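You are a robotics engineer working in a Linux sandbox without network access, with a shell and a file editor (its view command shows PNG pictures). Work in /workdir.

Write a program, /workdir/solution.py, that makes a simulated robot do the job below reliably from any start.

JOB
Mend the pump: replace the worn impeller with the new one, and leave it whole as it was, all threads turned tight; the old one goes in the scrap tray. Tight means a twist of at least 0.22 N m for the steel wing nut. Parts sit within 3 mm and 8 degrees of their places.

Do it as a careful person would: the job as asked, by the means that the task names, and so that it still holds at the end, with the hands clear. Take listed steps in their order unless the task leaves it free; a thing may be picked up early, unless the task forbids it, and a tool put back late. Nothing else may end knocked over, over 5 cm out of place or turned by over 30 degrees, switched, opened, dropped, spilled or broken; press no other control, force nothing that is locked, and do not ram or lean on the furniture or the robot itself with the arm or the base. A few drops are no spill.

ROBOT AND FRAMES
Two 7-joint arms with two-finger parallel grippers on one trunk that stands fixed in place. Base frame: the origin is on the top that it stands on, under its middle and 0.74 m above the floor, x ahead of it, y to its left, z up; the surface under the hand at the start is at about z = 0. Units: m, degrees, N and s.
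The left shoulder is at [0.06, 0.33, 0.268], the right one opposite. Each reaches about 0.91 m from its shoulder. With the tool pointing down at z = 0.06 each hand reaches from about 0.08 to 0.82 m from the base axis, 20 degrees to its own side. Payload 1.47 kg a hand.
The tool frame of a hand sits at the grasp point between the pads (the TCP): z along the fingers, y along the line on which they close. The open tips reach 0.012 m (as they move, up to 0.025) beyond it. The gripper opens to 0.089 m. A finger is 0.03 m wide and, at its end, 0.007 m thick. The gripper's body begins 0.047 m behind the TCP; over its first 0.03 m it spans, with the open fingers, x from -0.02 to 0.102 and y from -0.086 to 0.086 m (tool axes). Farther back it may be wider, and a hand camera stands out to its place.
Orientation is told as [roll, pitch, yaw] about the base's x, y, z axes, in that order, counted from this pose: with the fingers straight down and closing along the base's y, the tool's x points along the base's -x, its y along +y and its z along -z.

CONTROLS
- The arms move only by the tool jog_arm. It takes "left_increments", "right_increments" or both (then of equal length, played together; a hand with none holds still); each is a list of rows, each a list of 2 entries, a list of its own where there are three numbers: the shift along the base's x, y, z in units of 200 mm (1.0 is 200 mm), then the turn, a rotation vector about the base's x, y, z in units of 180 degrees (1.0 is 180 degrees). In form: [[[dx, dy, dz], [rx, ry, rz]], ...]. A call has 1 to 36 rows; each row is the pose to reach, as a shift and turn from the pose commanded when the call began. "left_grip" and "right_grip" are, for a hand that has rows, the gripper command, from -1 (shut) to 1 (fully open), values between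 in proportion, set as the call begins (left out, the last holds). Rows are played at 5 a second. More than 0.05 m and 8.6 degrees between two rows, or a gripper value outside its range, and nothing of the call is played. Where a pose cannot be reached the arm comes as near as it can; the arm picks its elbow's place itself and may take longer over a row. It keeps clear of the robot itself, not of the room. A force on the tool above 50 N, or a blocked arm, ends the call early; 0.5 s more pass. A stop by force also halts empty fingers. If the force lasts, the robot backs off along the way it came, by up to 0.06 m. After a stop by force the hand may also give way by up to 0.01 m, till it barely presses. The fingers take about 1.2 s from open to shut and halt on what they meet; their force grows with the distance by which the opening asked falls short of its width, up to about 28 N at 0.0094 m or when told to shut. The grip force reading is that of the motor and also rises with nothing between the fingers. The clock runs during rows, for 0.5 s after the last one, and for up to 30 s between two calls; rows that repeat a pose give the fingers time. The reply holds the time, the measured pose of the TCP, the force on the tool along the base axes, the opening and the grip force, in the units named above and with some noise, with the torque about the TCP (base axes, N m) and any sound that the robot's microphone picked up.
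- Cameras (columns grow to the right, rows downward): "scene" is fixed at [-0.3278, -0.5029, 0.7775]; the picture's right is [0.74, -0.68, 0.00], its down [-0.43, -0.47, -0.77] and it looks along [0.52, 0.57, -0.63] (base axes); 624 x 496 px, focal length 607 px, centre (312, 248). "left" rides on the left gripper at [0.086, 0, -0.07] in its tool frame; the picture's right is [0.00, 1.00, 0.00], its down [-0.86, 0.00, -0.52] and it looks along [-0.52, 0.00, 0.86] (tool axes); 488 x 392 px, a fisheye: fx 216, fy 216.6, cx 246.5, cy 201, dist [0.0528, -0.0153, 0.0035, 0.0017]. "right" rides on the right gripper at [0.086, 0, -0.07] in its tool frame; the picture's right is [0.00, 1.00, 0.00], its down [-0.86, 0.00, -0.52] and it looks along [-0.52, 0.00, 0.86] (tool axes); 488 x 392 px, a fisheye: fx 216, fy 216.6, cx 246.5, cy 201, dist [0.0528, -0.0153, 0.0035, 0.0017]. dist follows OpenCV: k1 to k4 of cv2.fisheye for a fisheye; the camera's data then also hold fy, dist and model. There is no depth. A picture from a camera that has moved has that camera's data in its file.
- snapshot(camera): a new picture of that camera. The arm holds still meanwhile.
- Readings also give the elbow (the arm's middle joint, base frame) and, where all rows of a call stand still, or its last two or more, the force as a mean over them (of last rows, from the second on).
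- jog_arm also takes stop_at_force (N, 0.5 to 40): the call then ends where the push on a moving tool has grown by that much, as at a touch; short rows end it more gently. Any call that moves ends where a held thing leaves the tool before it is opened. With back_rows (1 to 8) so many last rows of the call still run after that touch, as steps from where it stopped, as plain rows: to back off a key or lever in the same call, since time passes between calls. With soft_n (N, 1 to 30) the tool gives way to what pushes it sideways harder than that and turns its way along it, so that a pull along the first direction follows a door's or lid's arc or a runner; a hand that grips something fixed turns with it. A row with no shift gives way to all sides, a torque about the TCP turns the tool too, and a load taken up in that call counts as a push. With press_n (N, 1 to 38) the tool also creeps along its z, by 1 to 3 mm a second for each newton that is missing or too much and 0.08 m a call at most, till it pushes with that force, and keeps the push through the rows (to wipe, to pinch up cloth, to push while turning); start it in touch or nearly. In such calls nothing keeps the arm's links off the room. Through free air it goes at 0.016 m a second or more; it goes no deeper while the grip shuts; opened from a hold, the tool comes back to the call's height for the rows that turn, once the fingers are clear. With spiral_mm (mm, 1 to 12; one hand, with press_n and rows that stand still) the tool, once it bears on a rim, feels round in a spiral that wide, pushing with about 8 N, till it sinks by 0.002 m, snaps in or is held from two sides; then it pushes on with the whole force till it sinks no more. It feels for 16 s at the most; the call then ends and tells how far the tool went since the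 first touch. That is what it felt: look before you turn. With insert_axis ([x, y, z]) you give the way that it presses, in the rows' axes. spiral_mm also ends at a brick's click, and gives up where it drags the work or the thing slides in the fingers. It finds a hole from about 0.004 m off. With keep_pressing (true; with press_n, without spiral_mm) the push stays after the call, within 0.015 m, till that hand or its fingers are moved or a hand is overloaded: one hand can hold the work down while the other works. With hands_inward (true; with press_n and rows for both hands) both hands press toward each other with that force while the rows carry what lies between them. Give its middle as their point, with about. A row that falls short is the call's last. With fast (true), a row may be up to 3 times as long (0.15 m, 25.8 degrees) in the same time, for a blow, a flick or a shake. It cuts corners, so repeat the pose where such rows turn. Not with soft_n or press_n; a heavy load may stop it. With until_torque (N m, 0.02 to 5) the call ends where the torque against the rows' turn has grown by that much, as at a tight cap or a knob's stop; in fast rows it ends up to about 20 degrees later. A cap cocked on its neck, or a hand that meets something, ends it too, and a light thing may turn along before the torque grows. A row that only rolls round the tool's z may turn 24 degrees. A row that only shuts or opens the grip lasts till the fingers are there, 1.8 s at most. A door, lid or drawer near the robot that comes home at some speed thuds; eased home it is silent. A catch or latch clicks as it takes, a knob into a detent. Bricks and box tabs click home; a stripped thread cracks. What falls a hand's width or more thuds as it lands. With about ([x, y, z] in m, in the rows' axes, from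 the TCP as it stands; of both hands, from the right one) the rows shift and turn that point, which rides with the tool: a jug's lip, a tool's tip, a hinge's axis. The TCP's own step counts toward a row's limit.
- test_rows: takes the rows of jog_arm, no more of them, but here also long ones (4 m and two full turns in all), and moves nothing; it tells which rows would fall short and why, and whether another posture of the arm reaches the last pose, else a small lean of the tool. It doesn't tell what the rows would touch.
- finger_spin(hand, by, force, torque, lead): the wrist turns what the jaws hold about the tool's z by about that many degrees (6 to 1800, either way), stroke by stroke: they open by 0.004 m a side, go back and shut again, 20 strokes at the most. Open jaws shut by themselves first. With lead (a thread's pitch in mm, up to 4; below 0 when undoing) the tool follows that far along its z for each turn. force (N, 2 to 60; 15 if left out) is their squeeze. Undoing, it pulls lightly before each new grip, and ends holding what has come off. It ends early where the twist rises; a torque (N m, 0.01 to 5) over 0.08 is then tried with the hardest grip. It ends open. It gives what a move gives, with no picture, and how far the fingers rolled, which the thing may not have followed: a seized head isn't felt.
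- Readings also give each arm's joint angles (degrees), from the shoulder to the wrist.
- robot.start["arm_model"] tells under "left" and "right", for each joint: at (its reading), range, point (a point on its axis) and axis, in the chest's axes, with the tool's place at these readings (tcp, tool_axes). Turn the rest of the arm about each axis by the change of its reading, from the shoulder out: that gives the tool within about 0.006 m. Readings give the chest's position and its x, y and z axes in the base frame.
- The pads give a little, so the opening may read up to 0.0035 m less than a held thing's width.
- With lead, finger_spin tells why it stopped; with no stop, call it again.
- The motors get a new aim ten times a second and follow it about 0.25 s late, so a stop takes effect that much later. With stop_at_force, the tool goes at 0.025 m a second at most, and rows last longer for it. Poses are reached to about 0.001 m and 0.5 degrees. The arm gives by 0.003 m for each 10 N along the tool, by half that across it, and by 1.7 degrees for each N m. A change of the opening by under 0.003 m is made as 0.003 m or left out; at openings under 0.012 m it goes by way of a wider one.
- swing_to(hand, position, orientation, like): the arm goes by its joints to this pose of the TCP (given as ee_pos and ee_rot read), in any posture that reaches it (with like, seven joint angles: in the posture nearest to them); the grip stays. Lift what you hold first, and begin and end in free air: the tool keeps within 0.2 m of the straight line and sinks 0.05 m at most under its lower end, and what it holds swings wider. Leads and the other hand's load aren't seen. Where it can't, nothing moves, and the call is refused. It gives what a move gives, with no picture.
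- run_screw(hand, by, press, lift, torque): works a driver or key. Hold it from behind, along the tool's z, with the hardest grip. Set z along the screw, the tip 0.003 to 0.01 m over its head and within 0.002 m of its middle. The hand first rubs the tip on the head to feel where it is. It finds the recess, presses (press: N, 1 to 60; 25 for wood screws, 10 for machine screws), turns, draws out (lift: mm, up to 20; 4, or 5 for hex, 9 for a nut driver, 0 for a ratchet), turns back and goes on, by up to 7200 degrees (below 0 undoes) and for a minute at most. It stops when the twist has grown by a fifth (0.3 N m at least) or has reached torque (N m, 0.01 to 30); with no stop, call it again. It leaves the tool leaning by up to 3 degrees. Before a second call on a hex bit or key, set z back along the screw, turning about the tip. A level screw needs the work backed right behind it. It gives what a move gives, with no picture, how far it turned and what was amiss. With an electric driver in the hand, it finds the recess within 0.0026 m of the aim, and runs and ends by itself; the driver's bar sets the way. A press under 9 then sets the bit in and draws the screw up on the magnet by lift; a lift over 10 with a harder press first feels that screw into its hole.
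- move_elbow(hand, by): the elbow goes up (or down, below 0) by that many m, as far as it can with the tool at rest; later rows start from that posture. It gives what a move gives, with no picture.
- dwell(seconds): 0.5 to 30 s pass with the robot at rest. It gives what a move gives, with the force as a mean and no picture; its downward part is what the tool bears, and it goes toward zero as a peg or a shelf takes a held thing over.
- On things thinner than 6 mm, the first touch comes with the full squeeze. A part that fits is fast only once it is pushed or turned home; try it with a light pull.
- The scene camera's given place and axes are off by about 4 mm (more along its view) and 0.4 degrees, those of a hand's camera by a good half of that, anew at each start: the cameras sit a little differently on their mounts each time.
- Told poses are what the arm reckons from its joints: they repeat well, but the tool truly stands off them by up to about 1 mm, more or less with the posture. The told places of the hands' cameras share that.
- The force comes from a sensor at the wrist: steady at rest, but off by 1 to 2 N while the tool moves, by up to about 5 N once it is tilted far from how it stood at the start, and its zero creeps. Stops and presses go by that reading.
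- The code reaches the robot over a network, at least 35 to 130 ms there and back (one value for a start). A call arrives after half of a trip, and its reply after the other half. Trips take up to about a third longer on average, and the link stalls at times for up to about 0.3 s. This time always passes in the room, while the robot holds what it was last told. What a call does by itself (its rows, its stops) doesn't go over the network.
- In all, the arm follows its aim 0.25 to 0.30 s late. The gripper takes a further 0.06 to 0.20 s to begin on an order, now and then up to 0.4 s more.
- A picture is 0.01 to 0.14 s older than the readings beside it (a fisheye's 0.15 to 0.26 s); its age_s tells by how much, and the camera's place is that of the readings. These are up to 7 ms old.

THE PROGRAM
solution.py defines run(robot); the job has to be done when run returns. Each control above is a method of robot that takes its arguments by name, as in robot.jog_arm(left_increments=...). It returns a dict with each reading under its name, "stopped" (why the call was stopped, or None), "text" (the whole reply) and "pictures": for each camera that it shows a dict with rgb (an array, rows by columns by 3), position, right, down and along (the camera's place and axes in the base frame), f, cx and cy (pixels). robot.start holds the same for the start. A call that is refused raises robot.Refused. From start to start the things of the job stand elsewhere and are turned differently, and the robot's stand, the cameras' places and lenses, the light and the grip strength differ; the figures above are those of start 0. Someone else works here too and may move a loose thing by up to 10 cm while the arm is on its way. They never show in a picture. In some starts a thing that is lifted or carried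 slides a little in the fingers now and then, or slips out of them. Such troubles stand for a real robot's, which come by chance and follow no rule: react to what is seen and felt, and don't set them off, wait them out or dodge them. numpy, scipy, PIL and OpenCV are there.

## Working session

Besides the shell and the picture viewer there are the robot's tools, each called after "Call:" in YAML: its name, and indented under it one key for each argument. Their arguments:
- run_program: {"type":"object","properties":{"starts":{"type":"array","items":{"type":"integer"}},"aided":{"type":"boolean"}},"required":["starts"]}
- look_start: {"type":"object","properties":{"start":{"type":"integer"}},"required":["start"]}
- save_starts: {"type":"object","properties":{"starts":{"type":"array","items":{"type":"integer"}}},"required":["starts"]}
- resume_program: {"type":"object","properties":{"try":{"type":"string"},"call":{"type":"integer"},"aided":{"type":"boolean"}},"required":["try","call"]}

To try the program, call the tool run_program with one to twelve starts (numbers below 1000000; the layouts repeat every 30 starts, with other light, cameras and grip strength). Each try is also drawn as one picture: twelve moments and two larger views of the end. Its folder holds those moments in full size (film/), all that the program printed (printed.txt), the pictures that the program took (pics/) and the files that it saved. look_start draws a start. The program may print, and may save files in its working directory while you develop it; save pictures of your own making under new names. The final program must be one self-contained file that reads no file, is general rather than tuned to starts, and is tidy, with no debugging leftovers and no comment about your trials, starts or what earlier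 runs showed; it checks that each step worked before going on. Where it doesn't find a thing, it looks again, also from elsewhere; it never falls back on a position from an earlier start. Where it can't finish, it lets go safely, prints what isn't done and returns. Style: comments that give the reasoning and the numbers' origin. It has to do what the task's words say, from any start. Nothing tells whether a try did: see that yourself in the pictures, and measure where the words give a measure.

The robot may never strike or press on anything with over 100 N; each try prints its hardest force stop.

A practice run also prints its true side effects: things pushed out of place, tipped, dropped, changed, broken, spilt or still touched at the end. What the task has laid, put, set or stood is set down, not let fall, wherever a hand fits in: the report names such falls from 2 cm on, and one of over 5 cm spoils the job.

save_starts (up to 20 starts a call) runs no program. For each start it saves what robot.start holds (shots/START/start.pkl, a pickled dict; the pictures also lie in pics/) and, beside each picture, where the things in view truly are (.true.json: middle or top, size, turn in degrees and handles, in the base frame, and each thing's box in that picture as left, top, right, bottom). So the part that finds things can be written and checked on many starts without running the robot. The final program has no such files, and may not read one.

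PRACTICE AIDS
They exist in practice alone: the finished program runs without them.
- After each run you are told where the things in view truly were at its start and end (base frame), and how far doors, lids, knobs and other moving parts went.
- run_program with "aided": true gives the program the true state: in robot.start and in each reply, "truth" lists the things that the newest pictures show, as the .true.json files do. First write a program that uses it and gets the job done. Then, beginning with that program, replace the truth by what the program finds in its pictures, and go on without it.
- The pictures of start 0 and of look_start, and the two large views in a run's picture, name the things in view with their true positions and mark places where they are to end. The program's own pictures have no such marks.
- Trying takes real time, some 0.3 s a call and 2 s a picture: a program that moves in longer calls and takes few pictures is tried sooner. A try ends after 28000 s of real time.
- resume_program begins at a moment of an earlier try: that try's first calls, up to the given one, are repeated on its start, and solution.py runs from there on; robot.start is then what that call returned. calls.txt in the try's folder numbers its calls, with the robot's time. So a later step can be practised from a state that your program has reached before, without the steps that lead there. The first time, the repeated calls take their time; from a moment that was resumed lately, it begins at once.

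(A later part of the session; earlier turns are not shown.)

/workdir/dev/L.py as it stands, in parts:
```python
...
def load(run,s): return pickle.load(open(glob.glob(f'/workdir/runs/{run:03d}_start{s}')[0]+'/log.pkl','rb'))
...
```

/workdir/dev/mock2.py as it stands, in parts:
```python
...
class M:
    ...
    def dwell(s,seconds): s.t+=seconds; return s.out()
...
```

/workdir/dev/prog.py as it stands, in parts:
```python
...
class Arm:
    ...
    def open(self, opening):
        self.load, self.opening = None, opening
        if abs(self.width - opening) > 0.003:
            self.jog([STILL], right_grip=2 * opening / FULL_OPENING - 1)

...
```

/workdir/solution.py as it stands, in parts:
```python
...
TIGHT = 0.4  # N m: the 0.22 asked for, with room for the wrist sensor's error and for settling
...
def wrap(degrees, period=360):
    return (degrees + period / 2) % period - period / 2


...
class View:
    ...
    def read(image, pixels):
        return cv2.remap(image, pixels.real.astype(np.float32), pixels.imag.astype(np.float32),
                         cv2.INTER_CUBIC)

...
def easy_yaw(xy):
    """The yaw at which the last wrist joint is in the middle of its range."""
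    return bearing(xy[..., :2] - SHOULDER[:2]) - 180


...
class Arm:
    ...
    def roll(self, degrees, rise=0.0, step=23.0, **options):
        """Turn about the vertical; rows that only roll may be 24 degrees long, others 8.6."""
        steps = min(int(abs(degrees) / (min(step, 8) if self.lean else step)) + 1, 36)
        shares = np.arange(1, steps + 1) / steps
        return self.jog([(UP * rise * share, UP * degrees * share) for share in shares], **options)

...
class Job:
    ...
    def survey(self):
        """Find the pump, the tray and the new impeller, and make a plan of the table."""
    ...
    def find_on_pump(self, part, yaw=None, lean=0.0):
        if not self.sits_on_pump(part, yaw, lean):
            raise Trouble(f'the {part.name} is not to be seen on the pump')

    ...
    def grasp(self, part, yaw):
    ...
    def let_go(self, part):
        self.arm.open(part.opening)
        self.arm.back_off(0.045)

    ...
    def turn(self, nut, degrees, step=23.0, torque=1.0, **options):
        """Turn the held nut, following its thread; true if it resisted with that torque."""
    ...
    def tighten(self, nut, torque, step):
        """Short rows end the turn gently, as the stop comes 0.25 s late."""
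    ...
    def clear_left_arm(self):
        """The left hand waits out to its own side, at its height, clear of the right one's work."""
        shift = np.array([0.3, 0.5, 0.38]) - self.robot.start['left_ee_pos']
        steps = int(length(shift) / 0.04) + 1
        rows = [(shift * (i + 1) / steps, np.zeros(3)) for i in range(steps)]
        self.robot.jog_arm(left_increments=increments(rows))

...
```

Call:
run_program:
  starts: [62,63,77,81,83,84,71,73,64,70,76,78]
  aided: true

```text
start 62: the program ran to its end; ended at 1391 s after 919 calls; force stops 0; side effects: none; picture: runs/043_start62/film.png
truly, at the start (base frame, m): pump gasket middle [0.175, 0.05, 0.101], turned -90.0 degrees; new impeller middle [0.032, -0.159, 0.013], turned 25.0 degrees; pump housing middle [0.184, 0.042, 0.129], turned -90.0 degrees; pump strainer middle [0.175, 0.05, 0.164], turned -90.0 degrees; steel wing nut middle [0.237, 0.05, 0.177], turned -90.0 degrees; steel wing nut middle [0.144, 0.104, 0.177], turned -90.0 degrees; steel wing nut middle [0.144, -0.004, 0.177], turned -90.0 degrees; scrap tray top [0.287, -0.186, 0.004], turned 99.0 degrees; pump leaflet middle [0.464, 0.207, 0.133], turned -101.0 degrees; pump motor middle [0.175, 0.05, 0.088], turned -90.0 degrees; scrap tray middle [0.287, -0.186, 0.014], turned -81.0 degrees
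truly, at the end (base frame, m): pump gasket middle [0.175, 0.051, 0.101], turned -90.0 degrees; new impeller middle [0.175, 0.05, 0.125], turned 30.0 degrees; pump housing middle [0.184, 0.043, 0.129], turned -90.0 degrees; pump strainer middle [0.176, 0.051, 0.164], turned -90.0 degrees; steel wing nut middle [0.237, 0.05, 0.177], turned -111.0 degrees; steel wing nut middle [0.144, 0.104, 0.177], turned -58.0 degrees; steel wing nut middle [0.144, -0.004, 0.177], turned -51.0 degrees; worn impeller middle [0.288, -0.196, 0.017], turned -89.0 degrees; scrap tray top [0.287, -0.186, 0.004], turned 99.0 degrees; slide box middle [0.28, -0.46, 0.01], turned -94.0 degrees; scrap tray middle [0.287, -0.186, 0.014], turned -81.0 degrees; pump leaflet middle [0.464, 0.207, 0.133], turned -101.0 degrees
truly, parts that move: green mailer left lid wing turns from 90 (shut) to 0 (open) degrees: 0 at the start, 0 to 0 on the way, 0 at the end; green mailer left inner wall turns from 90 (shut) to 0 (open) degrees: -0 at the start, -0 to -0 on the way, -0 at the end; green mailer left back ear turns from 90 (shut) to 0 (open) degrees: 0 at the start, 0 to 0 on the way, 0 at the end; green mailer left wall top turns from 90 (shut) to 0 (open) degrees: -0 at the start, -0 to -0 on the way, -0 at the end; green mailer tuck flap turns from 90 (shut) to 0 (open) degrees: -0 at the start, -0 to -0 on the way, -0 at the end; green mailer left outer wall turns from 90 (shut) to 0 (open) degrees: -0 at the start, -0 to -0 on the way, -0 at the end
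919/1391s The pump is mended.

start 63: the program ran to its end; ended at 1416 s after 910 calls; force stops 0; side effects: none; picture: runs/043_start63/film.png
truly, at the start (base frame, m): pump gasket middle [0.175, 0.05, 0.101], turned -90.0 degrees; new impeller middle [0.097, -0.216, 0.013], turned -166.0 degrees; pump housing middle [0.184, 0.042, 0.129], turned -90.0 degrees; pump strainer middle [0.175, 0.05, 0.164], turned -90.0 degrees; steel wing nut middle [0.237, 0.05, 0.177], turned -90.0 degrees; steel wing nut middle [0.144, 0.104, 0.177], turned -90.0 degrees; steel wing nut middle [0.144, -0.004, 0.177], turned -90.0 degrees; scrap tray top [0.245, -0.168, 0.004], turned 84.0 degrees; pump leaflet middle [0.479, 0.067, 0.133], turned -104.0 degrees; pump motor middle [0.175, 0.05, 0.088], turned -90.0 degrees
truly, at the end (base frame, m): pump gasket middle [0.176, 0.052, 0.101], turned -90.0 degrees; new impeller middle [0.176, 0.051, 0.125], turned -150.0 degrees; pump housing middle [0.185, 0.044, 0.129], turned -90.0 degrees; pump strainer middle [0.176, 0.051, 0.164], turned -90.0 degrees; steel wing nut middle [0.238, 0.051, 0.176], turned -132.0 degrees; steel wing nut middle [0.144, 0.104, 0.176], turned -128.0 degrees; steel wing nut middle [0.145, -0.003, 0.176], turned -127.0 degrees; worn impeller middle [0.244, -0.17, 0.017], turned -90.0 degrees; scrap tray top [0.245, -0.168, 0.004], turned 84.0 degrees; slide box middle [0.28, -0.46, 0.01], turned -94.0 degrees; scrap tray middle [0.245, -0.168, 0.014], turned -96.0 degrees
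truly, parts that move: green mailer left inner wall turns from 90 (shut) to 0 (open) degrees: -0 at the start, -0 to -0 on the way, -0 at the end; green mailer left lid wing turns from 90 (shut) to 0 (open) degrees: 0 at the start, 0 to 0 on the way, 0 at the end; green mailer left outer wall turns from 90 (shut) to 0 (open) degrees: -0 at the start, -0 to -0 on the way, -0 at the end; green mailer tuck flap turns from 90 (shut) to 0 (open) degrees: -0 at the start, -0 to -0 on the way, -0 at the end; green mailer left front ear turns from 90 (shut) to 0 (open) degrees: -0 at the start, -0 to -0 on the way, -0 at the end; green mailer left wall top turns from 90 (shut) to 0 (open) degrees: -0 at the start, -0 to -0 on the way, -0 at the end; green mailer lid turns from 90 (shut) to 0 (open) degrees: -0 at the start, -0 to -0 on the way, -0 at the end; green mailer left back ear turns from 90 (shut) to 0 (open) degrees: 0 at the start, 0 to 0 on the way, 0 at the end
910/1416s The pump is mended.

start 77: the program ran to its end; ended at 1436 s after 922 calls; force stops 0; side effects: none; picture: runs/043_start77/film.png
truly, at the start (base frame, m): pump gasket middle [0.175, 0.05, 0.101], turned -90.0 degrees; new impeller middle [0.136, -0.203, 0.013], turned 20.0 degrees; pump housing middle [0.184, 0.042, 0.129], turned -90.0 degrees; pump strainer middle [0.175, 0.05, 0.164], turned -90.0 degrees; steel wing nut middle [0.237, 0.05, 0.177], turned -90.0 degrees; steel wing nut middle [0.144, 0.104, 0.177], turned -90.0 degrees; steel wing nut middle [0.144, -0.004, 0.177], turned -90.0 degrees; scrap tray top [0.298, -0.19, 0.004], turned 114.0 degrees; pump leaflet middle [0.446, 0.214, 0.133], turned -89.0 degrees; scrap tray middle [0.298,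 -0.19, 0.014], turned -66.0 degrees; pump motor middle [0.175, 0.05, 0.088], turned -90.0 degrees
truly, at the end (base frame, m): pump gasket middle [0.174, 0.052, 0.101], turned -91.0 degrees; new impeller middle [0.175, 0.051, 0.125], turned 30.0 degrees; pump housing middle [0.183, 0.043, 0.129], turned -91.0 degrees; pump strainer middle [0.174, 0.051, 0.164], turned -90.0 degrees; steel wing nut middle [0.237, 0.051, 0.177], turned 119.0 degrees; steel wing nut middle [0.144, 0.105, 0.177], turned -54.0 degrees; steel wing nut middle [0.143, -0.003, 0.177], turned -32.0 degrees; worn impeller middle [0.299, -0.191, 0.017], turned -90.0 degrees; scrap tray top [0.298, -0.19, 0.004], turned 114.0 degrees; slide box middle [0.28, -0.46, 0.01], turned -94.0 degrees; scrap tray middle [0.298, -0.19, 0.014], turned -66.0 degrees; pump leaflet middle [0.446, 0.214, 0.133], turned -89.0 degrees
truly, parts that move: green mailer left lid wing turns from 90 (shut) to 0 (open) degrees: 0 at the start, 0 to 0 on the way, 0 at the end; green mailer left back ear turns from 90 (shut) to 0 (open) degrees: 0 at the start, 0 to 0 on the way, 0 at the end; green mailer left inner wall turns from 90 (shut) to 0 (open) degrees: -0 at the start, -0 to -0 on the way, -0 at the end; green mailer tuck flap turns from 90 (shut) to 0 (open) degrees: -0 at the start, -0 to -0 on the way, -0 at the end; green mailer lid turns from 90 (shut) to 0 (open) degrees: -0 at the start, -0 to -0 on the way, -0 at the end; green mailer left wall top turns from 90 (shut) to 0 (open) degrees: -0 at the start, -0 to -0 on the way, -0 at the end; green mailer left outer wall turns from 90 (shut) to 0 (open) degrees: -0 at the start, -0 to -0 on the way, -0 at the end
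677/1036s Trouble: the fingers shut to 0.0 m, not on the third wing nut
922/1436s The pump is mended.

start 81: the program ran to its end; ended at 1439 s after 887 calls; force stops 0; side effects: none; picture: runs/043_start81/film.png
truly, at the start (base frame, m): pump gasket middle [0.175, 0.0, 0.101], turned -90.0 degrees; new impeller middle [0.05, -0.157, 0.013], turned 57.0 degrees; pump housing middle [0.184, -0.008, 0.129], turned -90.0 degrees; pump strainer middle [0.175, 0.0, 0.164], turned -90.0 degrees; steel wing nut middle [0.237, 0.0, 0.177], turned -90.0 degrees; steel wing nut middle [0.144, 0.054, 0.177], turned -90.0 degrees; steel wing nut middle [0.144, -0.054, 0.177], turned -90.0 degrees; scrap tray top [0.25, -0.273, 0.004], turned 117.0 degrees; pump leaflet middle [0.476, 0.015, 0.133], turned -81.0 degrees; pump motor middle [0.175, 0.0, 0.088], turned -90.0 degrees; slide box middle [0.28, -0.51, 0.01], turned -94.0 degrees
truly, at the end (base frame, m): pump gasket middle [0.177, 0.0, 0.101], turned -89.0 degrees; new impeller middle [0.177, 0.0, 0.125], turned 31.0 degrees; pump housing middle [0.186, -0.007, 0.129], turned -89.0 degrees; pump strainer middle [0.177, 0.001, 0.164], turned -89.0 degrees; steel wing nut middle [0.238, 0.001, 0.176], turned 118.0 degrees; steel wing nut middle [0.145, 0.053, 0.176], turned -125.0 degrees; steel wing nut middle [0.146, -0.054, 0.176], turned -178.0 degrees; worn impeller middle [0.251, -0.276, 0.017], turned -92.0 degrees; scrap tray top [0.25, -0.273, 0.004], turned 117.0 degrees; scrap tray middle [0.25, -0.273, 0.014], turned -63.0 degrees; slide box middle [0.28, -0.51, 0.01], turned -94.0 degrees; pump leaflet middle [0.476, 0.015, 0.133], turned -81.0 degrees
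truly, parts that move: green mailer left lid wing turns from 90 (shut) to 0 (open) degrees: 0 at the start, 0 to 0 on the way, 0 at the end; green mailer left inner wall turns from 90 (shut) to 0 (open) degrees: -0 at the start, -0 to -0 on the way, -0 at the end; green mailer left back ear turns from 90 (shut) to 0 (open) degrees: 0 at the start, 0 to 0 on the way, 0 at the end; green mailer left wall top turns from 90 (shut) to 0 (open) degrees: -0 at the start, -0 to -0 on the way, -0 at the end; green mailer left outer wall turns from 90 (shut) to 0 (open) degrees: -0 at the start, -0 to -0 on the way, -0 at the end; green mailer tuck flap turns from 90 (shut) to 0 (open) degrees: -0 at the start, -0 to -0 on the way, -0 at the end; green mailer lid turns from 90 (shut) to 0 (open) degrees: -0 at the start, -0 to -0 on the way, -0 at the end
887/1439s The pump is mended.

start 83: the program ran to its end; ended at 1438 s after 889 calls; force stops 0; side effects: none; picture: runs/043_start83/film.png
truly, at the start (base frame, m): pump gasket middle [0.175, 0.05, 0.101], turned -90.0 degrees; new impeller middle [0.07, -0.192, 0.013], turned -102.0 degrees; pump housing middle [0.184, 0.042, 0.129], turned -90.0 degrees; pump strainer middle [0.175, 0.05, 0.164], turned -90.0 degrees; steel wing nut middle [0.237, 0.05, 0.177], turned -90.0 degrees; steel wing nut middle [0.144, 0.104, 0.177], turned -90.0 degrees; steel wing nut middle [0.144, -0.004, 0.177], turned -90.0 degrees; scrap tray top [0.275, -0.13, 0.004], turned 114.0 degrees; pump motor middle [0.175, 0.05, 0.088], turned -90.0 degrees; pump leaflet middle [0.501, 0.241, 0.133], turned -87.0 degrees; scrap tray middle [0.275, -0.13, 0.014], turned -66.0 degrees
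truly, at the end (base frame, m): pump gasket middle [0.174, 0.051, 0.101], turned -90.0 degrees; new impeller middle [0.175, 0.051, 0.125], turned -90.0 degrees; pump housing middle [0.183, 0.043, 0.129], turned -90.0 degrees; pump strainer middle [0.174, 0.051, 0.164], turned -90.0 degrees; steel wing nut middle [0.237, 0.051, 0.177], turned -61.0 degrees; steel wing nut middle [0.144, 0.104, 0.177], turned -34.0 degrees; steel wing nut middle [0.144, -0.003, 0.177], turned -36.0 degrees; worn impeller middle [0.275, -0.132, 0.017], turned -90.0 degrees; scrap tray top [0.275, -0.13, 0.004], turned 114.0 degrees; slide box middle [0.28, -0.46, 0.01], turned -94.0 degrees; scrap tray middle [0.275, -0.13, 0.014], turned -66.0 degrees; pump leaflet middle [0.501, 0.241, 0.133], turned -87.0 degrees
truly, parts that move: green mailer left lid wing turns from 90 (shut) to 0 (open) degrees: 0 at the start, 0 to 0 on the way, 0 at the end; green mailer left inner wall turns from 90 (shut) to 0 (open) degrees: -0 at the start, -0 to -0 on the way, -0 at the end; green mailer left back ear turns from 90 (shut) to 0 (open) degrees: 0 at the start, 0 to 0 on the way, 0 at the end; green mailer left wall top turns from 90 (shut) to 0 (open) degrees: -0 at the start, -0 to -0 on the way, -0 at the end
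889/1438s The pump is mended.

start 84: the program ran to its end; ended at 1434 s after 874 calls; force stops 0; side effects: none; picture: runs/043_start84/film.png
truly, at the start (base frame, m): pump gasket middle [0.175, 0.0, 0.101], turned -90.0 degrees; new impeller middle [0.072, -0.151, 0.013], turned 155.0 degrees; pump housing middle [0.184, -0.008, 0.129], turned -90.0 degrees; pump strainer middle [0.175, 0.0, 0.164], turned -90.0 degrees; steel wing nut middle [0.237, 0.0, 0.177], turned -90.0 degrees; steel wing nut middle [0.144, 0.054, 0.177], turned -90.0 degrees; steel wing nut middle [0.144, -0.054, 0.177], turned -90.0 degrees; scrap tray top [0.257, -0.28, 0.004], turned 93.0 degrees; pump leaflet middle [0.45, 0.027, 0.133], turned -86.0 degrees; pump motor middle [0.175, 0.0, 0.088], turned -90.0 degrees; scrap tray middle [0.257, -0.28, 0.014], turned -87.0 degrees; slide box middle [0.28, -0.51, 0.01], turned -94.0 degrees
truly, at the end (base frame, m): pump gasket middle [0.175, 0.001, 0.101], turned -90.0 degrees; new impeller middle [0.175, 0.0, 0.125], turned 153.0 degrees; pump housing middle [0.184, -0.007, 0.129], turned -90.0 degrees; pump strainer middle [0.175, 0.001, 0.164], turned -90.0 degrees; steel wing nut middle [0.237, 0.0, 0.177], turned -64.0 degrees; steel wing nut middle [0.144, 0.054, 0.177], turned -14.0 degrees; steel wing nut middle [0.144, -0.054, 0.177], turned -50.0 degrees; worn impeller middle [0.258, -0.282, 0.017], turned -90.0 degrees; scrap tray top [0.257, -0.28, 0.004], turned 93.0 degrees; scrap tray middle [0.257, -0.28, 0.014], turned -87.0 degrees; slide box middle [0.28, -0.51, 0.01], turned -94.0 degrees; pump leaflet middle [0.45, 0.027, 0.133], turned -86.0 degrees
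truly, parts that move: green mailer left lid wing turns from 90 (shut) to 0 (open) degrees: 0 at the start, 0 to 0 on the way, 0 at the end; green mailer left inner wall turns from 90 (shut) to 0 (open) degrees: -0 at the start, -0 to -0 on the way, -0 at the end; green mailer left back ear turns from 90 (shut) to 0 (open) degrees: 0 at the start, 0 to 0 on the way, 0 at the end; green mailer left wall top turns from 90 (shut) to 0 (open) degrees: -0 at the start, -0 to -0 on the way, -0 at the end; green mailer left outer wall turns from 90 (shut) to 0 (open) degrees: -0 at the start, -0 to -0 on the way, -0 at the end; green mailer tuck flap turns from 90 (shut) to 0 (open) degrees: -0 at the start, -0 to -0 on the way, -0 at the end; green mailer lid turns from 90 (shut) to 0 (open) degrees: -0 at the start, -0 to -0 on the way, -0 at the end
874/1434s The pump is mended.

start 71: the program ran to its end; ended at 1440 s after 929 calls; force stops 0; side effects: none; picture: runs/043_start71/film.png
truly, at the start (base frame, m): pump gasket middle [0.175, 0.05, 0.101], turned -90.0 degrees; new impeller middle [0.102, -0.185, 0.013], turned -35.0 degrees; pump housing middle [0.184, 0.042, 0.129], turned -90.0 degrees; pump strainer middle [0.175, 0.05, 0.164], turned -90.0 degrees; steel wing nut middle [0.237, 0.05, 0.177], turned -90.0 degrees; steel wing nut middle [0.144, 0.104, 0.177], turned -90.0 degrees; steel wing nut middle [0.144, -0.004, 0.177], turned -90.0 degrees; scrap tray top [0.274, -0.18, 0.004], turned 56.0 degrees; pump leaflet middle [0.514, -0.003, 0.133], turned -95.0 degrees; scrap tray middle [0.274, -0.18, 0.014], turned -124.0 degrees
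truly, at the end (base frame, m): pump gasket middle [0.176, 0.052, 0.101], turned -90.0 degrees; new impeller middle [0.176, 0.051, 0.125], turned -30.0 degrees; pump housing middle [0.185, 0.044, 0.129], turned -90.0 degrees; pump strainer middle [0.176, 0.051, 0.164], turned -89.0 degrees; steel wing nut middle [0.237, 0.051, 0.176], turned -136.0 degrees; steel wing nut middle [0.144, 0.104, 0.176], turned -139.0 degrees; steel wing nut middle [0.145, -0.003, 0.176], turned -126.0 degrees; worn impeller middle [0.278, -0.184, 0.017], turned -90.0 degrees; scrap tray top [0.274, -0.18, 0.004], turned 56.0 degrees; slide box middle [0.28, -0.46, 0.01], turned -94.0 degrees; scrap tray middle [0.274, -0.18, 0.014], turned -124.0 degrees; pump leaflet middle [0.517, -0.003, 0.133], turned -94.0 degrees
truly, parts that move: green mailer left lid wing turns from 90 (shut) to 0 (open) degrees: 0 at the start, 0 to 0 on the way, 0 at the end; green mailer tuck flap turns from 90 (shut) to 0 (open) degrees: -0 at the start, -0 to -0 on the way, -0 at the end; green mailer left back ear turns from 90 (shut) to 0 (open) degrees: 0 at the start, 0 to 0 on the way, 0 at the end; green mailer lid turns from 90 (shut) to 0 (open) degrees: -0 at the start, -0 to -0 on the way, -0 at the end; green mailer left inner wall turns from 90 (shut) to 0 (open) degrees: -0 at the start, -0 to -0 on the way, -0 at the end; green mailer left wall top turns from 90 (shut) to 0 (open) degrees: -0 at the start, -0 to -0 on the way, -0 at the end; green mailer left outer wall turns from 90 (shut) to 0 (open) degrees: -0 at the start, -0 to -0 on the way, -0 at the end
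510/744s Trouble: the wear ring slipped out of the fingers
929/1440s The pump is mended.

start 73: the program ran to its end; ended at 1470 s after 952 calls; force stops 0; side effects: none; picture: runs/043_start73/film.png
truly, at the start (base frame, m): pump gasket middle [0.175, 0.05, 0.101], turned -90.0 degrees; new impeller middle [0.01, -0.22, 0.013], turned 24.0 degrees; pump housing middle [0.184, 0.042, 0.129], turned -90.0 degrees; pump strainer middle [0.175, 0.05, 0.164], turned -90.0 degrees; steel wing nut middle [0.237, 0.05, 0.177], turned -90.0 degrees; steel wing nut middle [0.144, 0.104, 0.177], turned -90.0 degrees; steel wing nut middle [0.144, -0.004, 0.177], turned -90.0 degrees; scrap tray top [0.179, -0.189, 0.004], turned 89.0 degrees; pump leaflet middle [0.401, 0.137, 0.133], turned -82.0 degrees; pump motor middle [0.175, 0.05, 0.088], turned -90.0 degrees
truly, at the end (base frame, m): pump gasket middle [0.176, 0.049, 0.101], turned -91.0 degrees; new impeller middle [0.176, 0.049, 0.125], turned 28.0 degrees; pump housing middle [0.184, 0.041, 0.129], turned -91.0 degrees; pump strainer middle [0.176, 0.049, 0.164], turned -91.0 degrees; steel wing nut middle [0.238, 0.048, 0.177], turned -82.0 degrees; steel wing nut middle [0.145, 0.103, 0.177], turned -26.0 degrees; steel wing nut middle [0.144, -0.004, 0.177], turned -53.0 degrees; worn impeller middle [0.178, -0.19, 0.017], turned -90.0 degrees; scrap tray top [0.179, -0.189, 0.004], turned 89.0 degrees; slide box middle [0.28, -0.46, 0.01], turned -94.0 degrees; scrap tray middle [0.179, -0.189, 0.014], turned -91.0 degrees
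truly, parts that move: green mailer left lid wing turns from 90 (shut) to 0 (open) degrees: 0 at the start, 0 to 0 on the way, 0 at the end; green mailer tuck flap turns from 90 (shut) to 0 (open) degrees: -0 at the start, -0 to -0 on the way, -0 at the end; green mailer lid turns from 90 (shut) to 0 (open) degrees: -0 at the start, -0 to -0 on the way, -0 at the end; green mailer left back ear turns from 90 (shut) to 0 (open) degrees: 0 at the start, 0 to 0 on the way, 0 at the end; green mailer left inner wall turns from 90 (shut) to 0 (open) degrees: -0 at the start, -0 to -0 on the way, -0 at the end; green mailer left wall top turns from 90 (shut) to 0 (open) degrees: -0 at the start, -0 to -0 on the way, -0 at the end; green mailer left outer wall turns from 90 (shut) to 0 (open) degrees: -0 at the start, -0 to -0 on the way, -0 at the end
952/1470s The pump is mended.

start 64: the program ran to its end; ended at 1396 s after 874 calls; force stops 0; side effects: none; picture: runs/043_start64/film.png
truly, at the start (base frame, m): pump gasket middle [0.175, 0.05, 0.101], turned -90.0 degrees; new impeller middle [0.086, -0.149, 0.013], turned 93.0 degrees; pump housing middle [0.184, 0.042, 0.129], turned -90.0 degrees; pump strainer middle [0.175, 0.05, 0.164], turned -90.0 degrees; steel wing nut middle [0.237, 0.05, 0.177], turned -90.0 degrees; steel wing nut middle [0.144, 0.104, 0.177], turned -90.0 degrees; steel wing nut middle [0.144, -0.004, 0.177], turned -90.0 degrees; scrap tray top [0.324, -0.181, 0.004], turned 82.0 degrees; pump leaflet middle [0.516, 0.079, 0.133], turned -91.0 degrees; scrap tray middle [0.324, -0.181, 0.014], turned -98.0 degrees
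truly, at the end (base frame, m): pump gasket middle [0.175, 0.051, 0.101], turned -90.0 degrees; new impeller middle [0.175, 0.05, 0.125], turned 89.0 degrees; pump housing middle [0.184, 0.043, 0.129], turned -90.0 degrees; pump strainer middle [0.176, 0.051, 0.164], turned -90.0 degrees; steel wing nut middle [0.237, 0.051, 0.177], turned -108.0 degrees; steel wing nut middle [0.144, 0.104, 0.177], turned -31.0 degrees; steel wing nut middle [0.144, -0.003, 0.177], turned -48.0 degrees; worn impeller middle [0.325, -0.194, 0.017], turned -90.0 degrees; scrap tray top [0.324, -0.181, 0.004], turned 82.0 degrees; scrap tray middle [0.324, -0.181, 0.014], turned -98.0 degrees; slide box middle [0.28, -0.46, 0.01], turned -94.0 degrees
truly, parts that move: green mailer left inner wall turns from 90 (shut) to 0 (open) degrees: -0 at the start, -0 to -0 on the way, -0 at the end; green mailer left wall top turns from 90 (shut) to 0 (open) degrees: -0 at the start, -0 to -0 on the way, -0 at the end; green mailer left lid wing turns from 90 (shut) to 0 (open) degrees: 0 at the start, 0 to 0 on the way, 0 at the end; green mailer left back ear turns from 90 (shut) to 0 (open) degrees: 0 at the start, 0 to 0 on the way, 0 at the end; green mailer left outer wall turns from 90 (shut) to 0 (open) degrees: -0 at the start, -0 to -0 on the way, -0 at the end; green mailer tuck flap turns from 90 (shut) to 0 (open) degrees: -0 at the start, -0 to -0 on the way, -0 at the end
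285/470s Trouble: the strainer slipped out of the fingers
874/1396s The pump is mended.

start 70: the program ran to its end; ended at 1405 s after 898 calls; force stops 0; side effects: none; picture: runs/043_start70/film.png
truly, at the start (base frame, m): pump gasket middle [0.175, 0.05, 0.101], turned -90.0 degrees; new impeller middle [0.076, -0.209, 0.013], turned -55.0 degrees; pump housing middle [0.184, 0.042, 0.129], turned -90.0 degrees; pump strainer middle [0.175, 0.05, 0.164], turned -90.0 degrees; steel wing nut middle [0.237, 0.05, 0.177], turned -90.0 degrees; steel wing nut middle [0.144, 0.104, 0.177], turned -90.0 degrees; steel wing nut middle [0.144, -0.004, 0.177], turned -90.0 degrees; scrap tray top [0.235, -0.14, 0.004], turned -25.0 degrees; pump leaflet middle [0.43, 0.201, 0.133], turned -82.0 degrees; scrap tray middle [0.235, -0.14, 0.014], turned 155.0 degrees; pump motor middle [0.175, 0.05, 0.088], turned -90.0 degrees
truly, at the end (base frame, m): pump gasket middle [0.175, 0.051, 0.101], turned -90.0 degrees; new impeller middle [0.175, 0.05, 0.125], turned -30.0 degrees; pump housing middle [0.184, 0.043, 0.129], turned -90.0 degrees; pump strainer middle [0.175, 0.051, 0.164], turned -90.0 degrees; steel wing nut middle [0.237, 0.05, 0.176], turned -144.0 degrees; steel wing nut middle [0.144, 0.104, 0.176], turned -132.0 degrees; steel wing nut middle [0.144, -0.003, 0.176], turned -130.0 degrees; worn impeller middle [0.233, -0.143, 0.017], turned -91.0 degrees; scrap tray top [0.235, -0.14, 0.004], turned -25.0 degrees; slide box middle [0.28, -0.46, 0.01], turned -94.0 degrees; scrap tray middle [0.235, -0.14, 0.014], turned 155.0 degrees; pump leaflet middle [0.43, 0.201, 0.133], turned -82.0 degrees
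truly, parts that move: green mailer left lid wing turns from 90 (shut) to 0 (open) degrees: 0 at the start, 0 to 0 on the way, 0 at the end; green mailer left back ear turns from 90 (shut) to 0 (open) degrees: 0 at the start, 0 to 0 on the way, 0 at the end; green mailer left inner wall turns from 90 (shut) to 0 (open) degrees: -0 at the start, -0 to -0 on the way, -0 at the end; green mailer left wall top turns from 90 (shut) to 0 (open) degrees: -0 at the start, -0 to -0 on the way, -0 at the end; green mailer tuck flap turns from 90 (shut) to 0 (open) degrees: -0 at the start, -0 to -0 on the way, -0 at the end; green mailer left outer wall turns from 90 (shut) to 0 (open) degrees: -0 at the start, -0 to -0 on the way, -0 at the end
898/1405s The pump is mended.

start 76: the program ran to its end; ended at 1377 s after 859 calls; force stops 0; side effects: none; picture: runs/043_start76/film.png
truly, at the start (base frame, m): pump gasket middle [0.175, 0.05, 0.101], turned -90.0 degrees; new impeller middle [0.126, -0.125, 0.013], turned -13.0 degrees; pump housing middle [0.184, 0.042, 0.129], turned -90.0 degrees; pump strainer middle [0.175, 0.05, 0.164], turned -90.0 degrees; steel wing nut middle [0.237, 0.05, 0.177], turned -90.0 degrees; steel wing nut middle [0.144, 0.104, 0.177], turned -90.0 degrees; steel wing nut middle [0.144, -0.004, 0.177], turned -90.0 degrees; scrap tray top [0.266, -0.215, 0.004], turned 107.0 degrees; pump leaflet middle [0.473, 0.064, 0.133], turned -91.0 degrees; scrap tray middle [0.266, -0.215, 0.014], turned -73.0 degrees; pump motor middle [0.175, 0.05, 0.088], turned -90.0 degrees; slide box middle [0.28, -0.46, 0.01], turned -94.0 degrees
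truly, at the end (base frame, m): pump gasket middle [0.176, 0.052, 0.101], turned -90.0 degrees; new impeller middle [0.175, 0.052, 0.125], turned -29.0 degrees; pump housing middle [0.185, 0.044, 0.129], turned -90.0 degrees; pump strainer middle [0.176, 0.051, 0.164], turned -90.0 degrees; steel wing nut middle [0.237, 0.051, 0.176], turned -137.0 degrees; steel wing nut middle [0.145, 0.105, 0.176], turned -124.0 degrees; steel wing nut middle [0.144, -0.003, 0.176], turned -130.0 degrees; worn impeller middle [0.266, -0.216, 0.017], turned -89.0 degrees; scrap tray top [0.266, -0.215, 0.004], turned 107.0 degrees; slide box middle [0.28, -0.46, 0.01], turned -94.0 degrees; scrap tray middle [0.266, -0.215, 0.014], turned -73.0 degrees
truly, parts that move: green mailer left lid wing turns from 90 (shut) to 0 (open) degrees: 0 at the start, 0 to 0 on the way, 0 at the end; green mailer left inner wall turns from 90 (shut) to 0 (open) degrees: -0 at the start, -0 to -0 on the way, -0 at the end; green mailer left back ear turns from 90 (shut) to 0 (open) degrees: 0 at the start, 0 to 0 on the way, 0 at the end; green mailer left wall top turns from 90 (shut) to 0 (open) degrees: -0 at the start, -0 to -0 on the way, -0 at the end; green mailer left outer wall turns from 90 (shut) to 0 (open) degrees: -0 at the start, -0 to -0 on the way, -0 at the end; green mailer tuck flap turns from 90 (shut) to 0 (open) degrees: -0 at the start, -0 to -0 on the way, -0 at the end; green mailer lid turns from 90 (shut) to 0 (open) degrees: -0 at the start, -0 to -0 on the way, -0 at the end
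859/1377s The pump is mended.

start 78: the program ran to its end; ended at 1461 s after 868 calls; force stops 0; side effects: none; picture: runs/043_start78/film.png
truly, at the start (base frame, m): pump gasket middle [0.175, 0.05, 0.101], turned -90.0 degrees; new impeller middle [0.032, -0.115, 0.013], turned 62.0 degrees; pump housing middle [0.184, 0.042, 0.129], turned -90.0 degrees; pump strainer middle [0.175, 0.05, 0.164], turned -90.0 degrees; steel wing nut middle [0.237, 0.05, 0.177], turned -90.0 degrees; steel wing nut middle [0.144, 0.104, 0.177], turned -90.0 degrees; steel wing nut middle [0.144, -0.004, 0.177], turned -90.0 degrees; scrap tray top [0.186, -0.135, 0.004], turned -160.0 degrees; pump leaflet middle [0.446, 0.073, 0.133], turned -91.0 degrees; pump motor middle [0.175, 0.05, 0.088], turned -90.0 degrees
truly, at the end (base frame, m): pump gasket middle [0.175, 0.052, 0.101], turned -90.0 degrees; new impeller middle [0.175, 0.051, 0.125], turned 88.0 degrees; pump housing middle [0.184, 0.044, 0.129], turned -90.0 degrees; pump strainer middle [0.175, 0.051, 0.164], turned -90.0 degrees; steel wing nut middle [0.237, 0.051, 0.177], turned -56.0 degrees; steel wing nut middle [0.144, 0.105, 0.177], turned -32.0 degrees; steel wing nut middle [0.144, -0.003, 0.177], turned -35.0 degrees; worn impeller middle [0.184, -0.137, 0.017], turned -89.0 degrees; scrap tray top [0.186, -0.135, 0.004], turned -160.0 degrees; slide box middle [0.28, -0.46, 0.01], turned -94.0 degrees; scrap tray middle [0.186, -0.135, 0.014], turned 20.0 degrees
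truly, parts that move: green mailer left lid wing turns from 90 (shut) to 0 (open) degrees: 0 at the start, 0 to 0 on the way, 0 at the end; green mailer left back ear turns from 90 (shut) to 0 (open) degrees: 0 at the start, 0 to 0 on the way, 0 at the end; green mailer tuck flap turns from 90 (shut) to 0 (open) degrees: -0 at the start, -0 to -0 on the way, -0 at the end; green mailer left inner wall turns from 90 (shut) to 0 (open) degrees: -0 at the start, -0 to -0 on the way, -0 at the end; green mailer left wall top turns from 90 (shut) to 0 (open) degrees: -0 at the start, -0 to -0 on the way, -0 at the end; green mailer lid turns from 90 (shut) to 0 (open) degrees: -0 at the start, -0 to -0 on the way, -0 at the end; green mailer left outer wall turns from 90 (shut) to 0 (open) degrees: -0 at the start, -0 to -0 on the way, -0 at the end
868/1461s The pump is mended.
```

```bash
cd /workdir; python - <<'EOF'
import pickle,glob,numpy as np
for s in (78,83,63,70,62):
    L=pickle.load(open(f'/workdir/runs/043_start{s}/log.pkl','rb'))
    print('start',s)
    for i,e in enumerate(L):
        if e['call']=='jog_arm' and 'until_torque' in e['args'] and e['tag'].startswith('tighten') and 'second' in e['tag']:
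            t=[x for x in e.get('truth',[]) if 'wing nut' in x['name']]
            print('  ',i,e['tag'][12:],e['args']['until_torque'],'yaw',L[i-1]['right_ee_rot'][2],e['right_ee_rot'][2],'tq',e['right_wrist_torque'],'F',e['right_wrist_force'],(e['stopped'] or '')[:70])
    ts=[]
    for e in L:
        for x in e.get('truth',[]):
            if 'wing nut' in x['name'] and 'centre' in x and abs(x['centre'][1]-0.104)<0.004 and abs(x['centre'][0]-0.144)<0.004 and (e['tag'].startswith('tighten') and 'second' in e['tag']):
                k=(x['centre'][2],x.get('turn_deg',x.get('yaw')))
                if not ts or ts[-1]!=k: ts.append(k)
    print('  ',ts[-12:])
print(x)
EOF
```

```text
start 78
   734 second wing nut to 0.1 N m 0.1 yaw 18.0 169.2 tq [-0.15, 0.07, 0.05] F [-2.2, -3.7, 0.1] 
   738 second wing nut to 0.1 N m 0.1 yaw -11.2 -142.1 tq [-0.12, -0.05, -0.03] F [-0.1, 0.7, -0.3] stopped in row 18 (right hand): the torque grew by the amount asked; t
   772 second wing nut to 0.25 N m 0.25 yaw -146.4 169.3 tq [-0.11, -0.12, 0.01] F [1.3, -4.6, 0.5] 
   776 second wing nut to 0.25 N m 0.25 yaw -11.1 -28.2 tq [-0.1, -0.03, -0.17] F [0.0, 0.0, 0.1] stopped in row 5 (right hand): the torque grew by the amount asked; th
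   804 second wing nut to 0.4 N m 0.4 yaw 16.7 -46.6 tq [-0.1, -0.04, -0.14] F [-0.3, 0.1, -0.1] stopped in row 17 (right hand): the torque grew by the amount asked; t
   836 second wing nut to 0.4 N m 0.4 yaw -35.1 -50.3 tq [-0.09, 0.0, -0.2] F [-0.5, 0.7, 0.0] stopped in row 6 (right hand): the torque grew by the amount asked; th
   [(0.178, 10.0), (0.177, 160.0), (0.177, 26.0), (0.177, 2.0), (0.177, -9.0), (0.177, -3.0), (0.177, -27.0), (0.177, -32.0)]
start 83
   751 second wing nut to 0.1 N m 0.1 yaw 18.7 169.2 tq [-0.11, -0.15, 0.01] F [2.5, -2.4, 1.6] 
   755 second wing nut to 0.1 N m 0.1 yaw -10.6 -143.0 tq [-0.07, -0.15, -0.09] F [-0.5, -0.2, 1.8] stopped in row 18 (right hand): the torque grew by the amount asked; t
   792 second wing nut to 0.25 N m 0.25 yaw -146.3 169.0 tq [-0.09, -0.18, -0.01] F [-0.3, -1.6, 2.0] 
   797 second wing nut to 0.25 N m 0.25 yaw -10.9 -31.0 tq [-0.09, -0.17, -0.19] F [-1.2, 0.4, 1.4] stopped in row 5 (right hand): the torque grew by the amount asked; th
   831 second wing nut to 0.4 N m 0.4 yaw -5.0 -47.5 tq [-0.11, -0.17, -0.18] F [-1.1, 1.0, 1.3] stopped in row 12 (right hand): the torque grew by the amount asked; t
   864 second wing nut to 0.4 N m 0.4 yaw -37.3 -50.7 tq [-0.03, -0.14, -0.28] F [-1.5, 1.5, 1.0] stopped in row 6 (right hand): the torque grew by the amount asked; th
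   [(0.178, 11.0), (0.177, 161.0), (0.177, 27.0), (0.177, 1.0), (0.177, -12.0), (0.177, -28.0), (0.177, -34.0)]
start 63
   772 second wing nut to 0.1 N m 0.1 yaw -145.4 168.9 tq [-0.12, -0.02, 0.04] F [2.1, -3.9, 1.2] 
   776 second wing nut to 0.1 N m 0.1 yaw -11.0 168.9 tq [-0.18, 0.12, 0.04] F [-0.3, -2.8, -0.4] 
   780 second wing nut to 0.1 N m 0.1 yaw -10.9 -179.8 tq [-0.04, 0.13, -0.06] F [0.6, -0.6, 0.0] stopped in row 23 (right hand): the torque grew by the amount asked; t
   819 second wing nut to 0.25 N m 0.25 yaw 1.0 -106.3 tq [-0.1, 0.09, -0.15] F [-0.5, 0.1, 0.1] stopped in row 23 (right hand): the torque grew by the amount asked; t
   854 second wing nut to 0.4 N m 0.4 yaw -86.7 -142.4 tq [-0.12, 0.15, -0.24] F [1.5, 0.9, 0.0] stopped in row 16 (right hand): the torque grew by the amount asked; t
   882 second wing nut to 0.4 N m 0.4 yaw -124.1 -145.7 tq [-0.16, -0.02, -0.14] F [0.6, 0.9, 0.4] stopped in row 7 (right hand): the torque grew by the amount asked; th
   [(0.178, 28.0), (0.178, -18.0), (0.177, 162.0), (0.177, -8.0), (0.176, -87.0), (0.176, -124.0), (0.176, -128.0)]
start 70
   775 second wing nut to 0.1 N m 0.1 yaw 16.9 169.1 tq [0.01, 0.05, -0.05] F [0.1, -0.1, 0.5] 
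   779 second wing nut to 0.1 N m 0.1 yaw -10.8 170.5 tq [0.0, 0.02, -0.07] F [0.1, -0.1, 0.4] stopped in row 23 (right hand): the torque grew by the amount asked; t
   816 second wing nut to 0.25 N m 0.25 yaw -26.6 -108.7 tq [-0.03, 0.06, -0.16] F [-0.5, 0.0, 0.3] stopped in row 17 (right hand): the torque grew by the amount asked; t
   845 second wing nut to 0.4 N m 0.4 yaw -90.3 -144.0 tq [-0.01, 0.03, -0.16] F [0.2, 0.0, 0.1] stopped in row 15 (right hand): the torque grew by the amount asked; t
   876 second wing nut to 0.4 N m 0.4 yaw -124.8 -150.7 tq [0.01, 0.01, -0.13] F [-0.4, 0.2, 0.0] stopped in row 8 (right hand): the torque grew by the amount asked; th
   [(0.178, 10.0), (0.177, 162.0), (0.177, -17.0), (0.176, -90.0), (0.176, -125.0), (0.176, -132.0)]
start 62
   769 second wing nut to 0.1 N m 0.1 yaw 15.5 169.1 tq [-0.12, -0.04, 0.02] F [0.0, 0.4, 0.3] 
   773 second wing nut to 0.1 N m 0.1 yaw -10.8 -144.8 tq [-0.04, -0.04, -0.05] F [0.0, -0.1, 0.7] stopped in row 19 (right hand): the torque grew by the amount asked; t
   817 second wing nut to 0.25 N m 0.25 yaw -144.7 169.3 tq [-0.11, -0.11, 0.26] F [0.1, 0.3, 0.3] 
   821 second wing nut to 0.25 N m 0.25 yaw -10.6 -14.9 tq [-0.03, 0.01, -0.18] F [0.2, 0.2, 0.1] stopped in row 3 (right hand): the torque grew by the amount asked; th
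   859 second wing nut to 0.4 N m 0.4 yaw 12.0 -45.5 tq [-0.07, -0.03, -0.13] F [-0.3, 0.6, 0.3] stopped in row 16 (right hand): the torque grew by the amount asked; t
   896 second wing nut to 0.4 N m 0.4 yaw -50.8 -77.7 tq [0.01, -0.06, 0.12] F [-0.7, 0.4, 0.6] stopped in row 8 (right hand): the torque grew by the amount asked; th
   [(0.178, 7.0), (0.177, 160.0), (0.177, 28.0), (0.177, 9.0), (0.177, 4.0), (0.177, -26.0), (0.177, -30.0), (0.177, -58.0)]
{'name': 'pump leaflet', 'centre': [0.464, 0.207, 0.133], 'size': [0.42, 0.193, 0.265], 'yaw': -101.0, 'tilt': 0, 'foot_top_z': [0.0, 0.265]}
```

```bash
cd /workdir; python - <<'EOF'
import pickle,glob,numpy as np
rows=[]
for d in sorted(glob.glob('/workdir/runs/03[27]_start*')+glob.glob('/workdir/runs/043_start*')+glob.glob('/workdir/runs/020_start*')):
    L=pickle.load(open(d+'/log.pkl','rb')); s=int(d.split('start')[1])
    if not any('still in the tray' in e['tag'] for e in L): continue
    nuts={}; st=None
    for e in L:
        if not e['tag'].startswith('tighten'): continue
        for x in e.get('truth',[]):
            if 'wing nut' in x['name'] and 'centre' in x:
                k=0 if x['centre'][0]>0.2 else (1 if x['centre'][1]>(0.0 if s%30 in(21,24) else 0.03) else 2)
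                nuts[k]=(x['centre'][2],x['yaw'])
            if x['name']=='pump strainer' and 'centre' in x: st=x
    rows.append((s%30,s,[nuts.get(k) for k in range(3)],st['centre'][2],st['tilt'],st['foot_top_z']))
for r in sorted(rows): print(r)
EOF
```

```text
(0, 30, [(0.177, -52.0), (0.177, -30.0), (0.177, -32.0)], 0.164, 0, [0.139, 0.189])
(1, 1, [(0.177, -62.0), (0.177, -54.0), (0.177, -56.0)], 0.164, 0, [0.139, 0.189])
(2, 2, [(0.176, -146.0), (0.176, -131.0), (0.176, -133.0)], 0.164, 0, [0.139, 0.189])
(2, 62, [(0.177, -111.0), (0.177, -58.0), (0.177, -51.0)], 0.164, 0, [0.139, 0.189])
(3, 3, [(0.177, -58.0), (0.177, -36.0), (0.177, -38.0)], 0.164, 0, [0.139, 0.189])
(3, 63, [(0.176, -132.0), (0.176, -128.0), (0.176, -127.0)], 0.164, 0, [0.139, 0.189])
(4, 64, [(0.177, -108.0), (0.177, -31.0), (0.177, -48.0)], 0.164, 0, [0.139, 0.189])
(5, 35, [(0.177, -57.0), (0.177, -57.0), (0.177, -26.0)], 0.164, 0, [0.139, 0.189])
(6, 36, [(0.177, -59.0), (0.177, -34.0), (0.177, -30.0)], 0.164, 0, [0.139, 0.189])
(7, 37, [(0.177, -54.0), (0.177, -42.0), (0.177, -50.0)], 0.164, 0, [0.139, 0.189])
(8, 38, [(0.176, 173.0), (0.176, 139.0), (0.176, -126.0)], 0.164, 0, [0.139, 0.189])
(9, 39, [(0.177, -63.0), (0.177, -51.0), (0.177, -36.0)], 0.164, 0, [0.139, 0.189])
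(10, 70, [(0.176, -144.0), (0.176, -132.0), (0.176, -130.0)], 0.164, 0, [0.139, 0.189])
(11, 71, [(0.176, -136.0), (0.176, -139.0), (0.176, -126.0)], 0.164, 0, [0.139, 0.189])
(12, 42, [(0.177, -89.0), (0.177, -54.0), (0.177, -15.0)], 0.164, 0, [0.139, 0.189])
(13, 43, [(0.176, 109.0), (0.176, 128.0), (0.176, 36.0)], 0.164, 0, [0.139, 0.189])
(13, 73, [(0.177, -82.0), (0.177, -26.0), (0.177, -53.0)], 0.164, 0, [0.139, 0.189])
(14, 44, [(0.176, -159.0), (0.176, -134.0), None], 0.164, 0, [0.139, 0.189])
(15, 15, [(0.176, -139.0), (0.176, -129.0), (0.176, -110.0)], 0.164, 0, [0.139, 0.189])
(16, 46, [(0.177, -63.0), (0.177, -38.0), (0.177, -45.0)], 0.164, 0, [0.139, 0.189])
(16, 76, [(0.176, -137.0), (0.176, -124.0), (0.176, -130.0)], 0.164, 0, [0.139, 0.189])
(17, 17, [(0.174, -58.0), (0.174, -13.0), (0.174, -21.0)], 0.161, 0, [0.136, 0.186])
(17, 77, [(0.177, 119.0), (0.177, -54.0), (0.177, -32.0)], 0.164, 0, [0.139, 0.189])
(18, 18, [(0.177, -61.0), (0.177, -33.0), (0.177, -14.0)], 0.164, 0, [0.139, 0.189])
(18, 78, [(0.177, -56.0), (0.177, -32.0), (0.177, -35.0)], 0.164, 0, [0.139, 0.189])
(19, 49, [(0.177, -67.0), (0.177, -51.0), (0.177, -37.0)], 0.164, 0, [0.139, 0.189])
(20, 50, [(0.177, -77.0), (0.177, -36.0), (0.177, -116.0)], 0.164, 0, [0.139, 0.189])
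(21, 21, [(0.176, -146.0), (0.176, -142.0), (0.176, -123.0)], 0.164, 0, [0.139, 0.189])
(21, 81, [(0.176, 118.0), (0.176, -125.0), (0.176, -178.0)], 0.164, 0, [0.139, 0.189])
(22, 52, [(0.177, -56.0), (0.177, -35.0), (0.177, -30.0)], 0.164, 0, [0.139, 0.189])
(23, 23, [(0.177, -65.0), (0.177, -41.0), (0.177, -99.0)], 0.164, 0, [0.139, 0.189])
(23, 83, [(0.177, -61.0), (0.177, -34.0), (0.177, -36.0)], 0.164, 0, [0.139, 0.189])
(24, 24, [(0.177, -54.0), (0.177, -31.0), (0.177, -37.0)], 0.164, 0, [0.139, 0.189])
(24, 84, [(0.177, -64.0), (0.177, -14.0), (0.177, -50.0)], 0.164, 0, [0.139, 0.189])
(25, 25, [(0.176, -143.0), (0.176, 137.0), (0.176, -135.0)], 0.164, 0, [0.139, 0.189])
(26, 56, [(0.177, -70.0), (0.177, -32.0), (0.177, -58.0)], 0.164, 0, [0.139, 0.189])
(27, 27, [(0.177, -63.0), (0.177, -34.0), (0.177, -40.0)], 0.164, 0, [0.139, 0.189])
(28, 58, [(0.177, -74.0), (0.177, -31.0), (0.177, -59.0)], 0.164, 0, [0.139, 0.189])
(29, 29, [(0.176, 119.0), (0.176, 149.0), (0.176, 165.0)], 0.164, 0, [0.139, 0.189])
```

```bash
cd /workdir/dev; cat > mktq.py <<'EOF'
import glob
src=''.join(open(f).read() for f in sorted(glob.glob('/workdir/src/[a-e]_*.py')))+open('harness.py').read()+open('wrap.py').read()+'''
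def experiment(J, L):
    arm = J.arm
    J.clear_left_arm(); J.survey()
    def yaws():
        return [t['yaw'] for t in L.truth if 'wing nut' in t['name'] and 'centre' in t]
    for nut in J.nuts:
        J.find_on_pump(nut)
        e = easy_yaw(nut.xy) - 35; y = e + wrap(nut.yaw - e, 180)
        J.grasp(nut, y); arm.reply = J.robot.dwell(seconds=0.5); t0 = arm.reply['right_wrist_torque'][2]; ts = []
        for k in range(10):
            arm.roll(3); ts.append(round(arm.reply['right_wrist_torque'][2] - t0, 2))
        print(ts)
        J.turn(nut, 120); nut.turns = 0.4; J.let_go(nut)
    J.find_on_pump(J.nuts[0]); print(yaws())
    for torque, step in ((0.1, 8), (0.25, 5), (TIGHT, 4), (TIGHT, 4)):
        for nut in J.nuts: J.tighten(nut, torque, step)
        J.find_on_pump(J.nuts[0]); print(torque, yaws())
'''
open('/workdir/solution.py','w').write(src); compile(src,'s','exec')
EOF
python mktq.py
```

```text
(no output)
```

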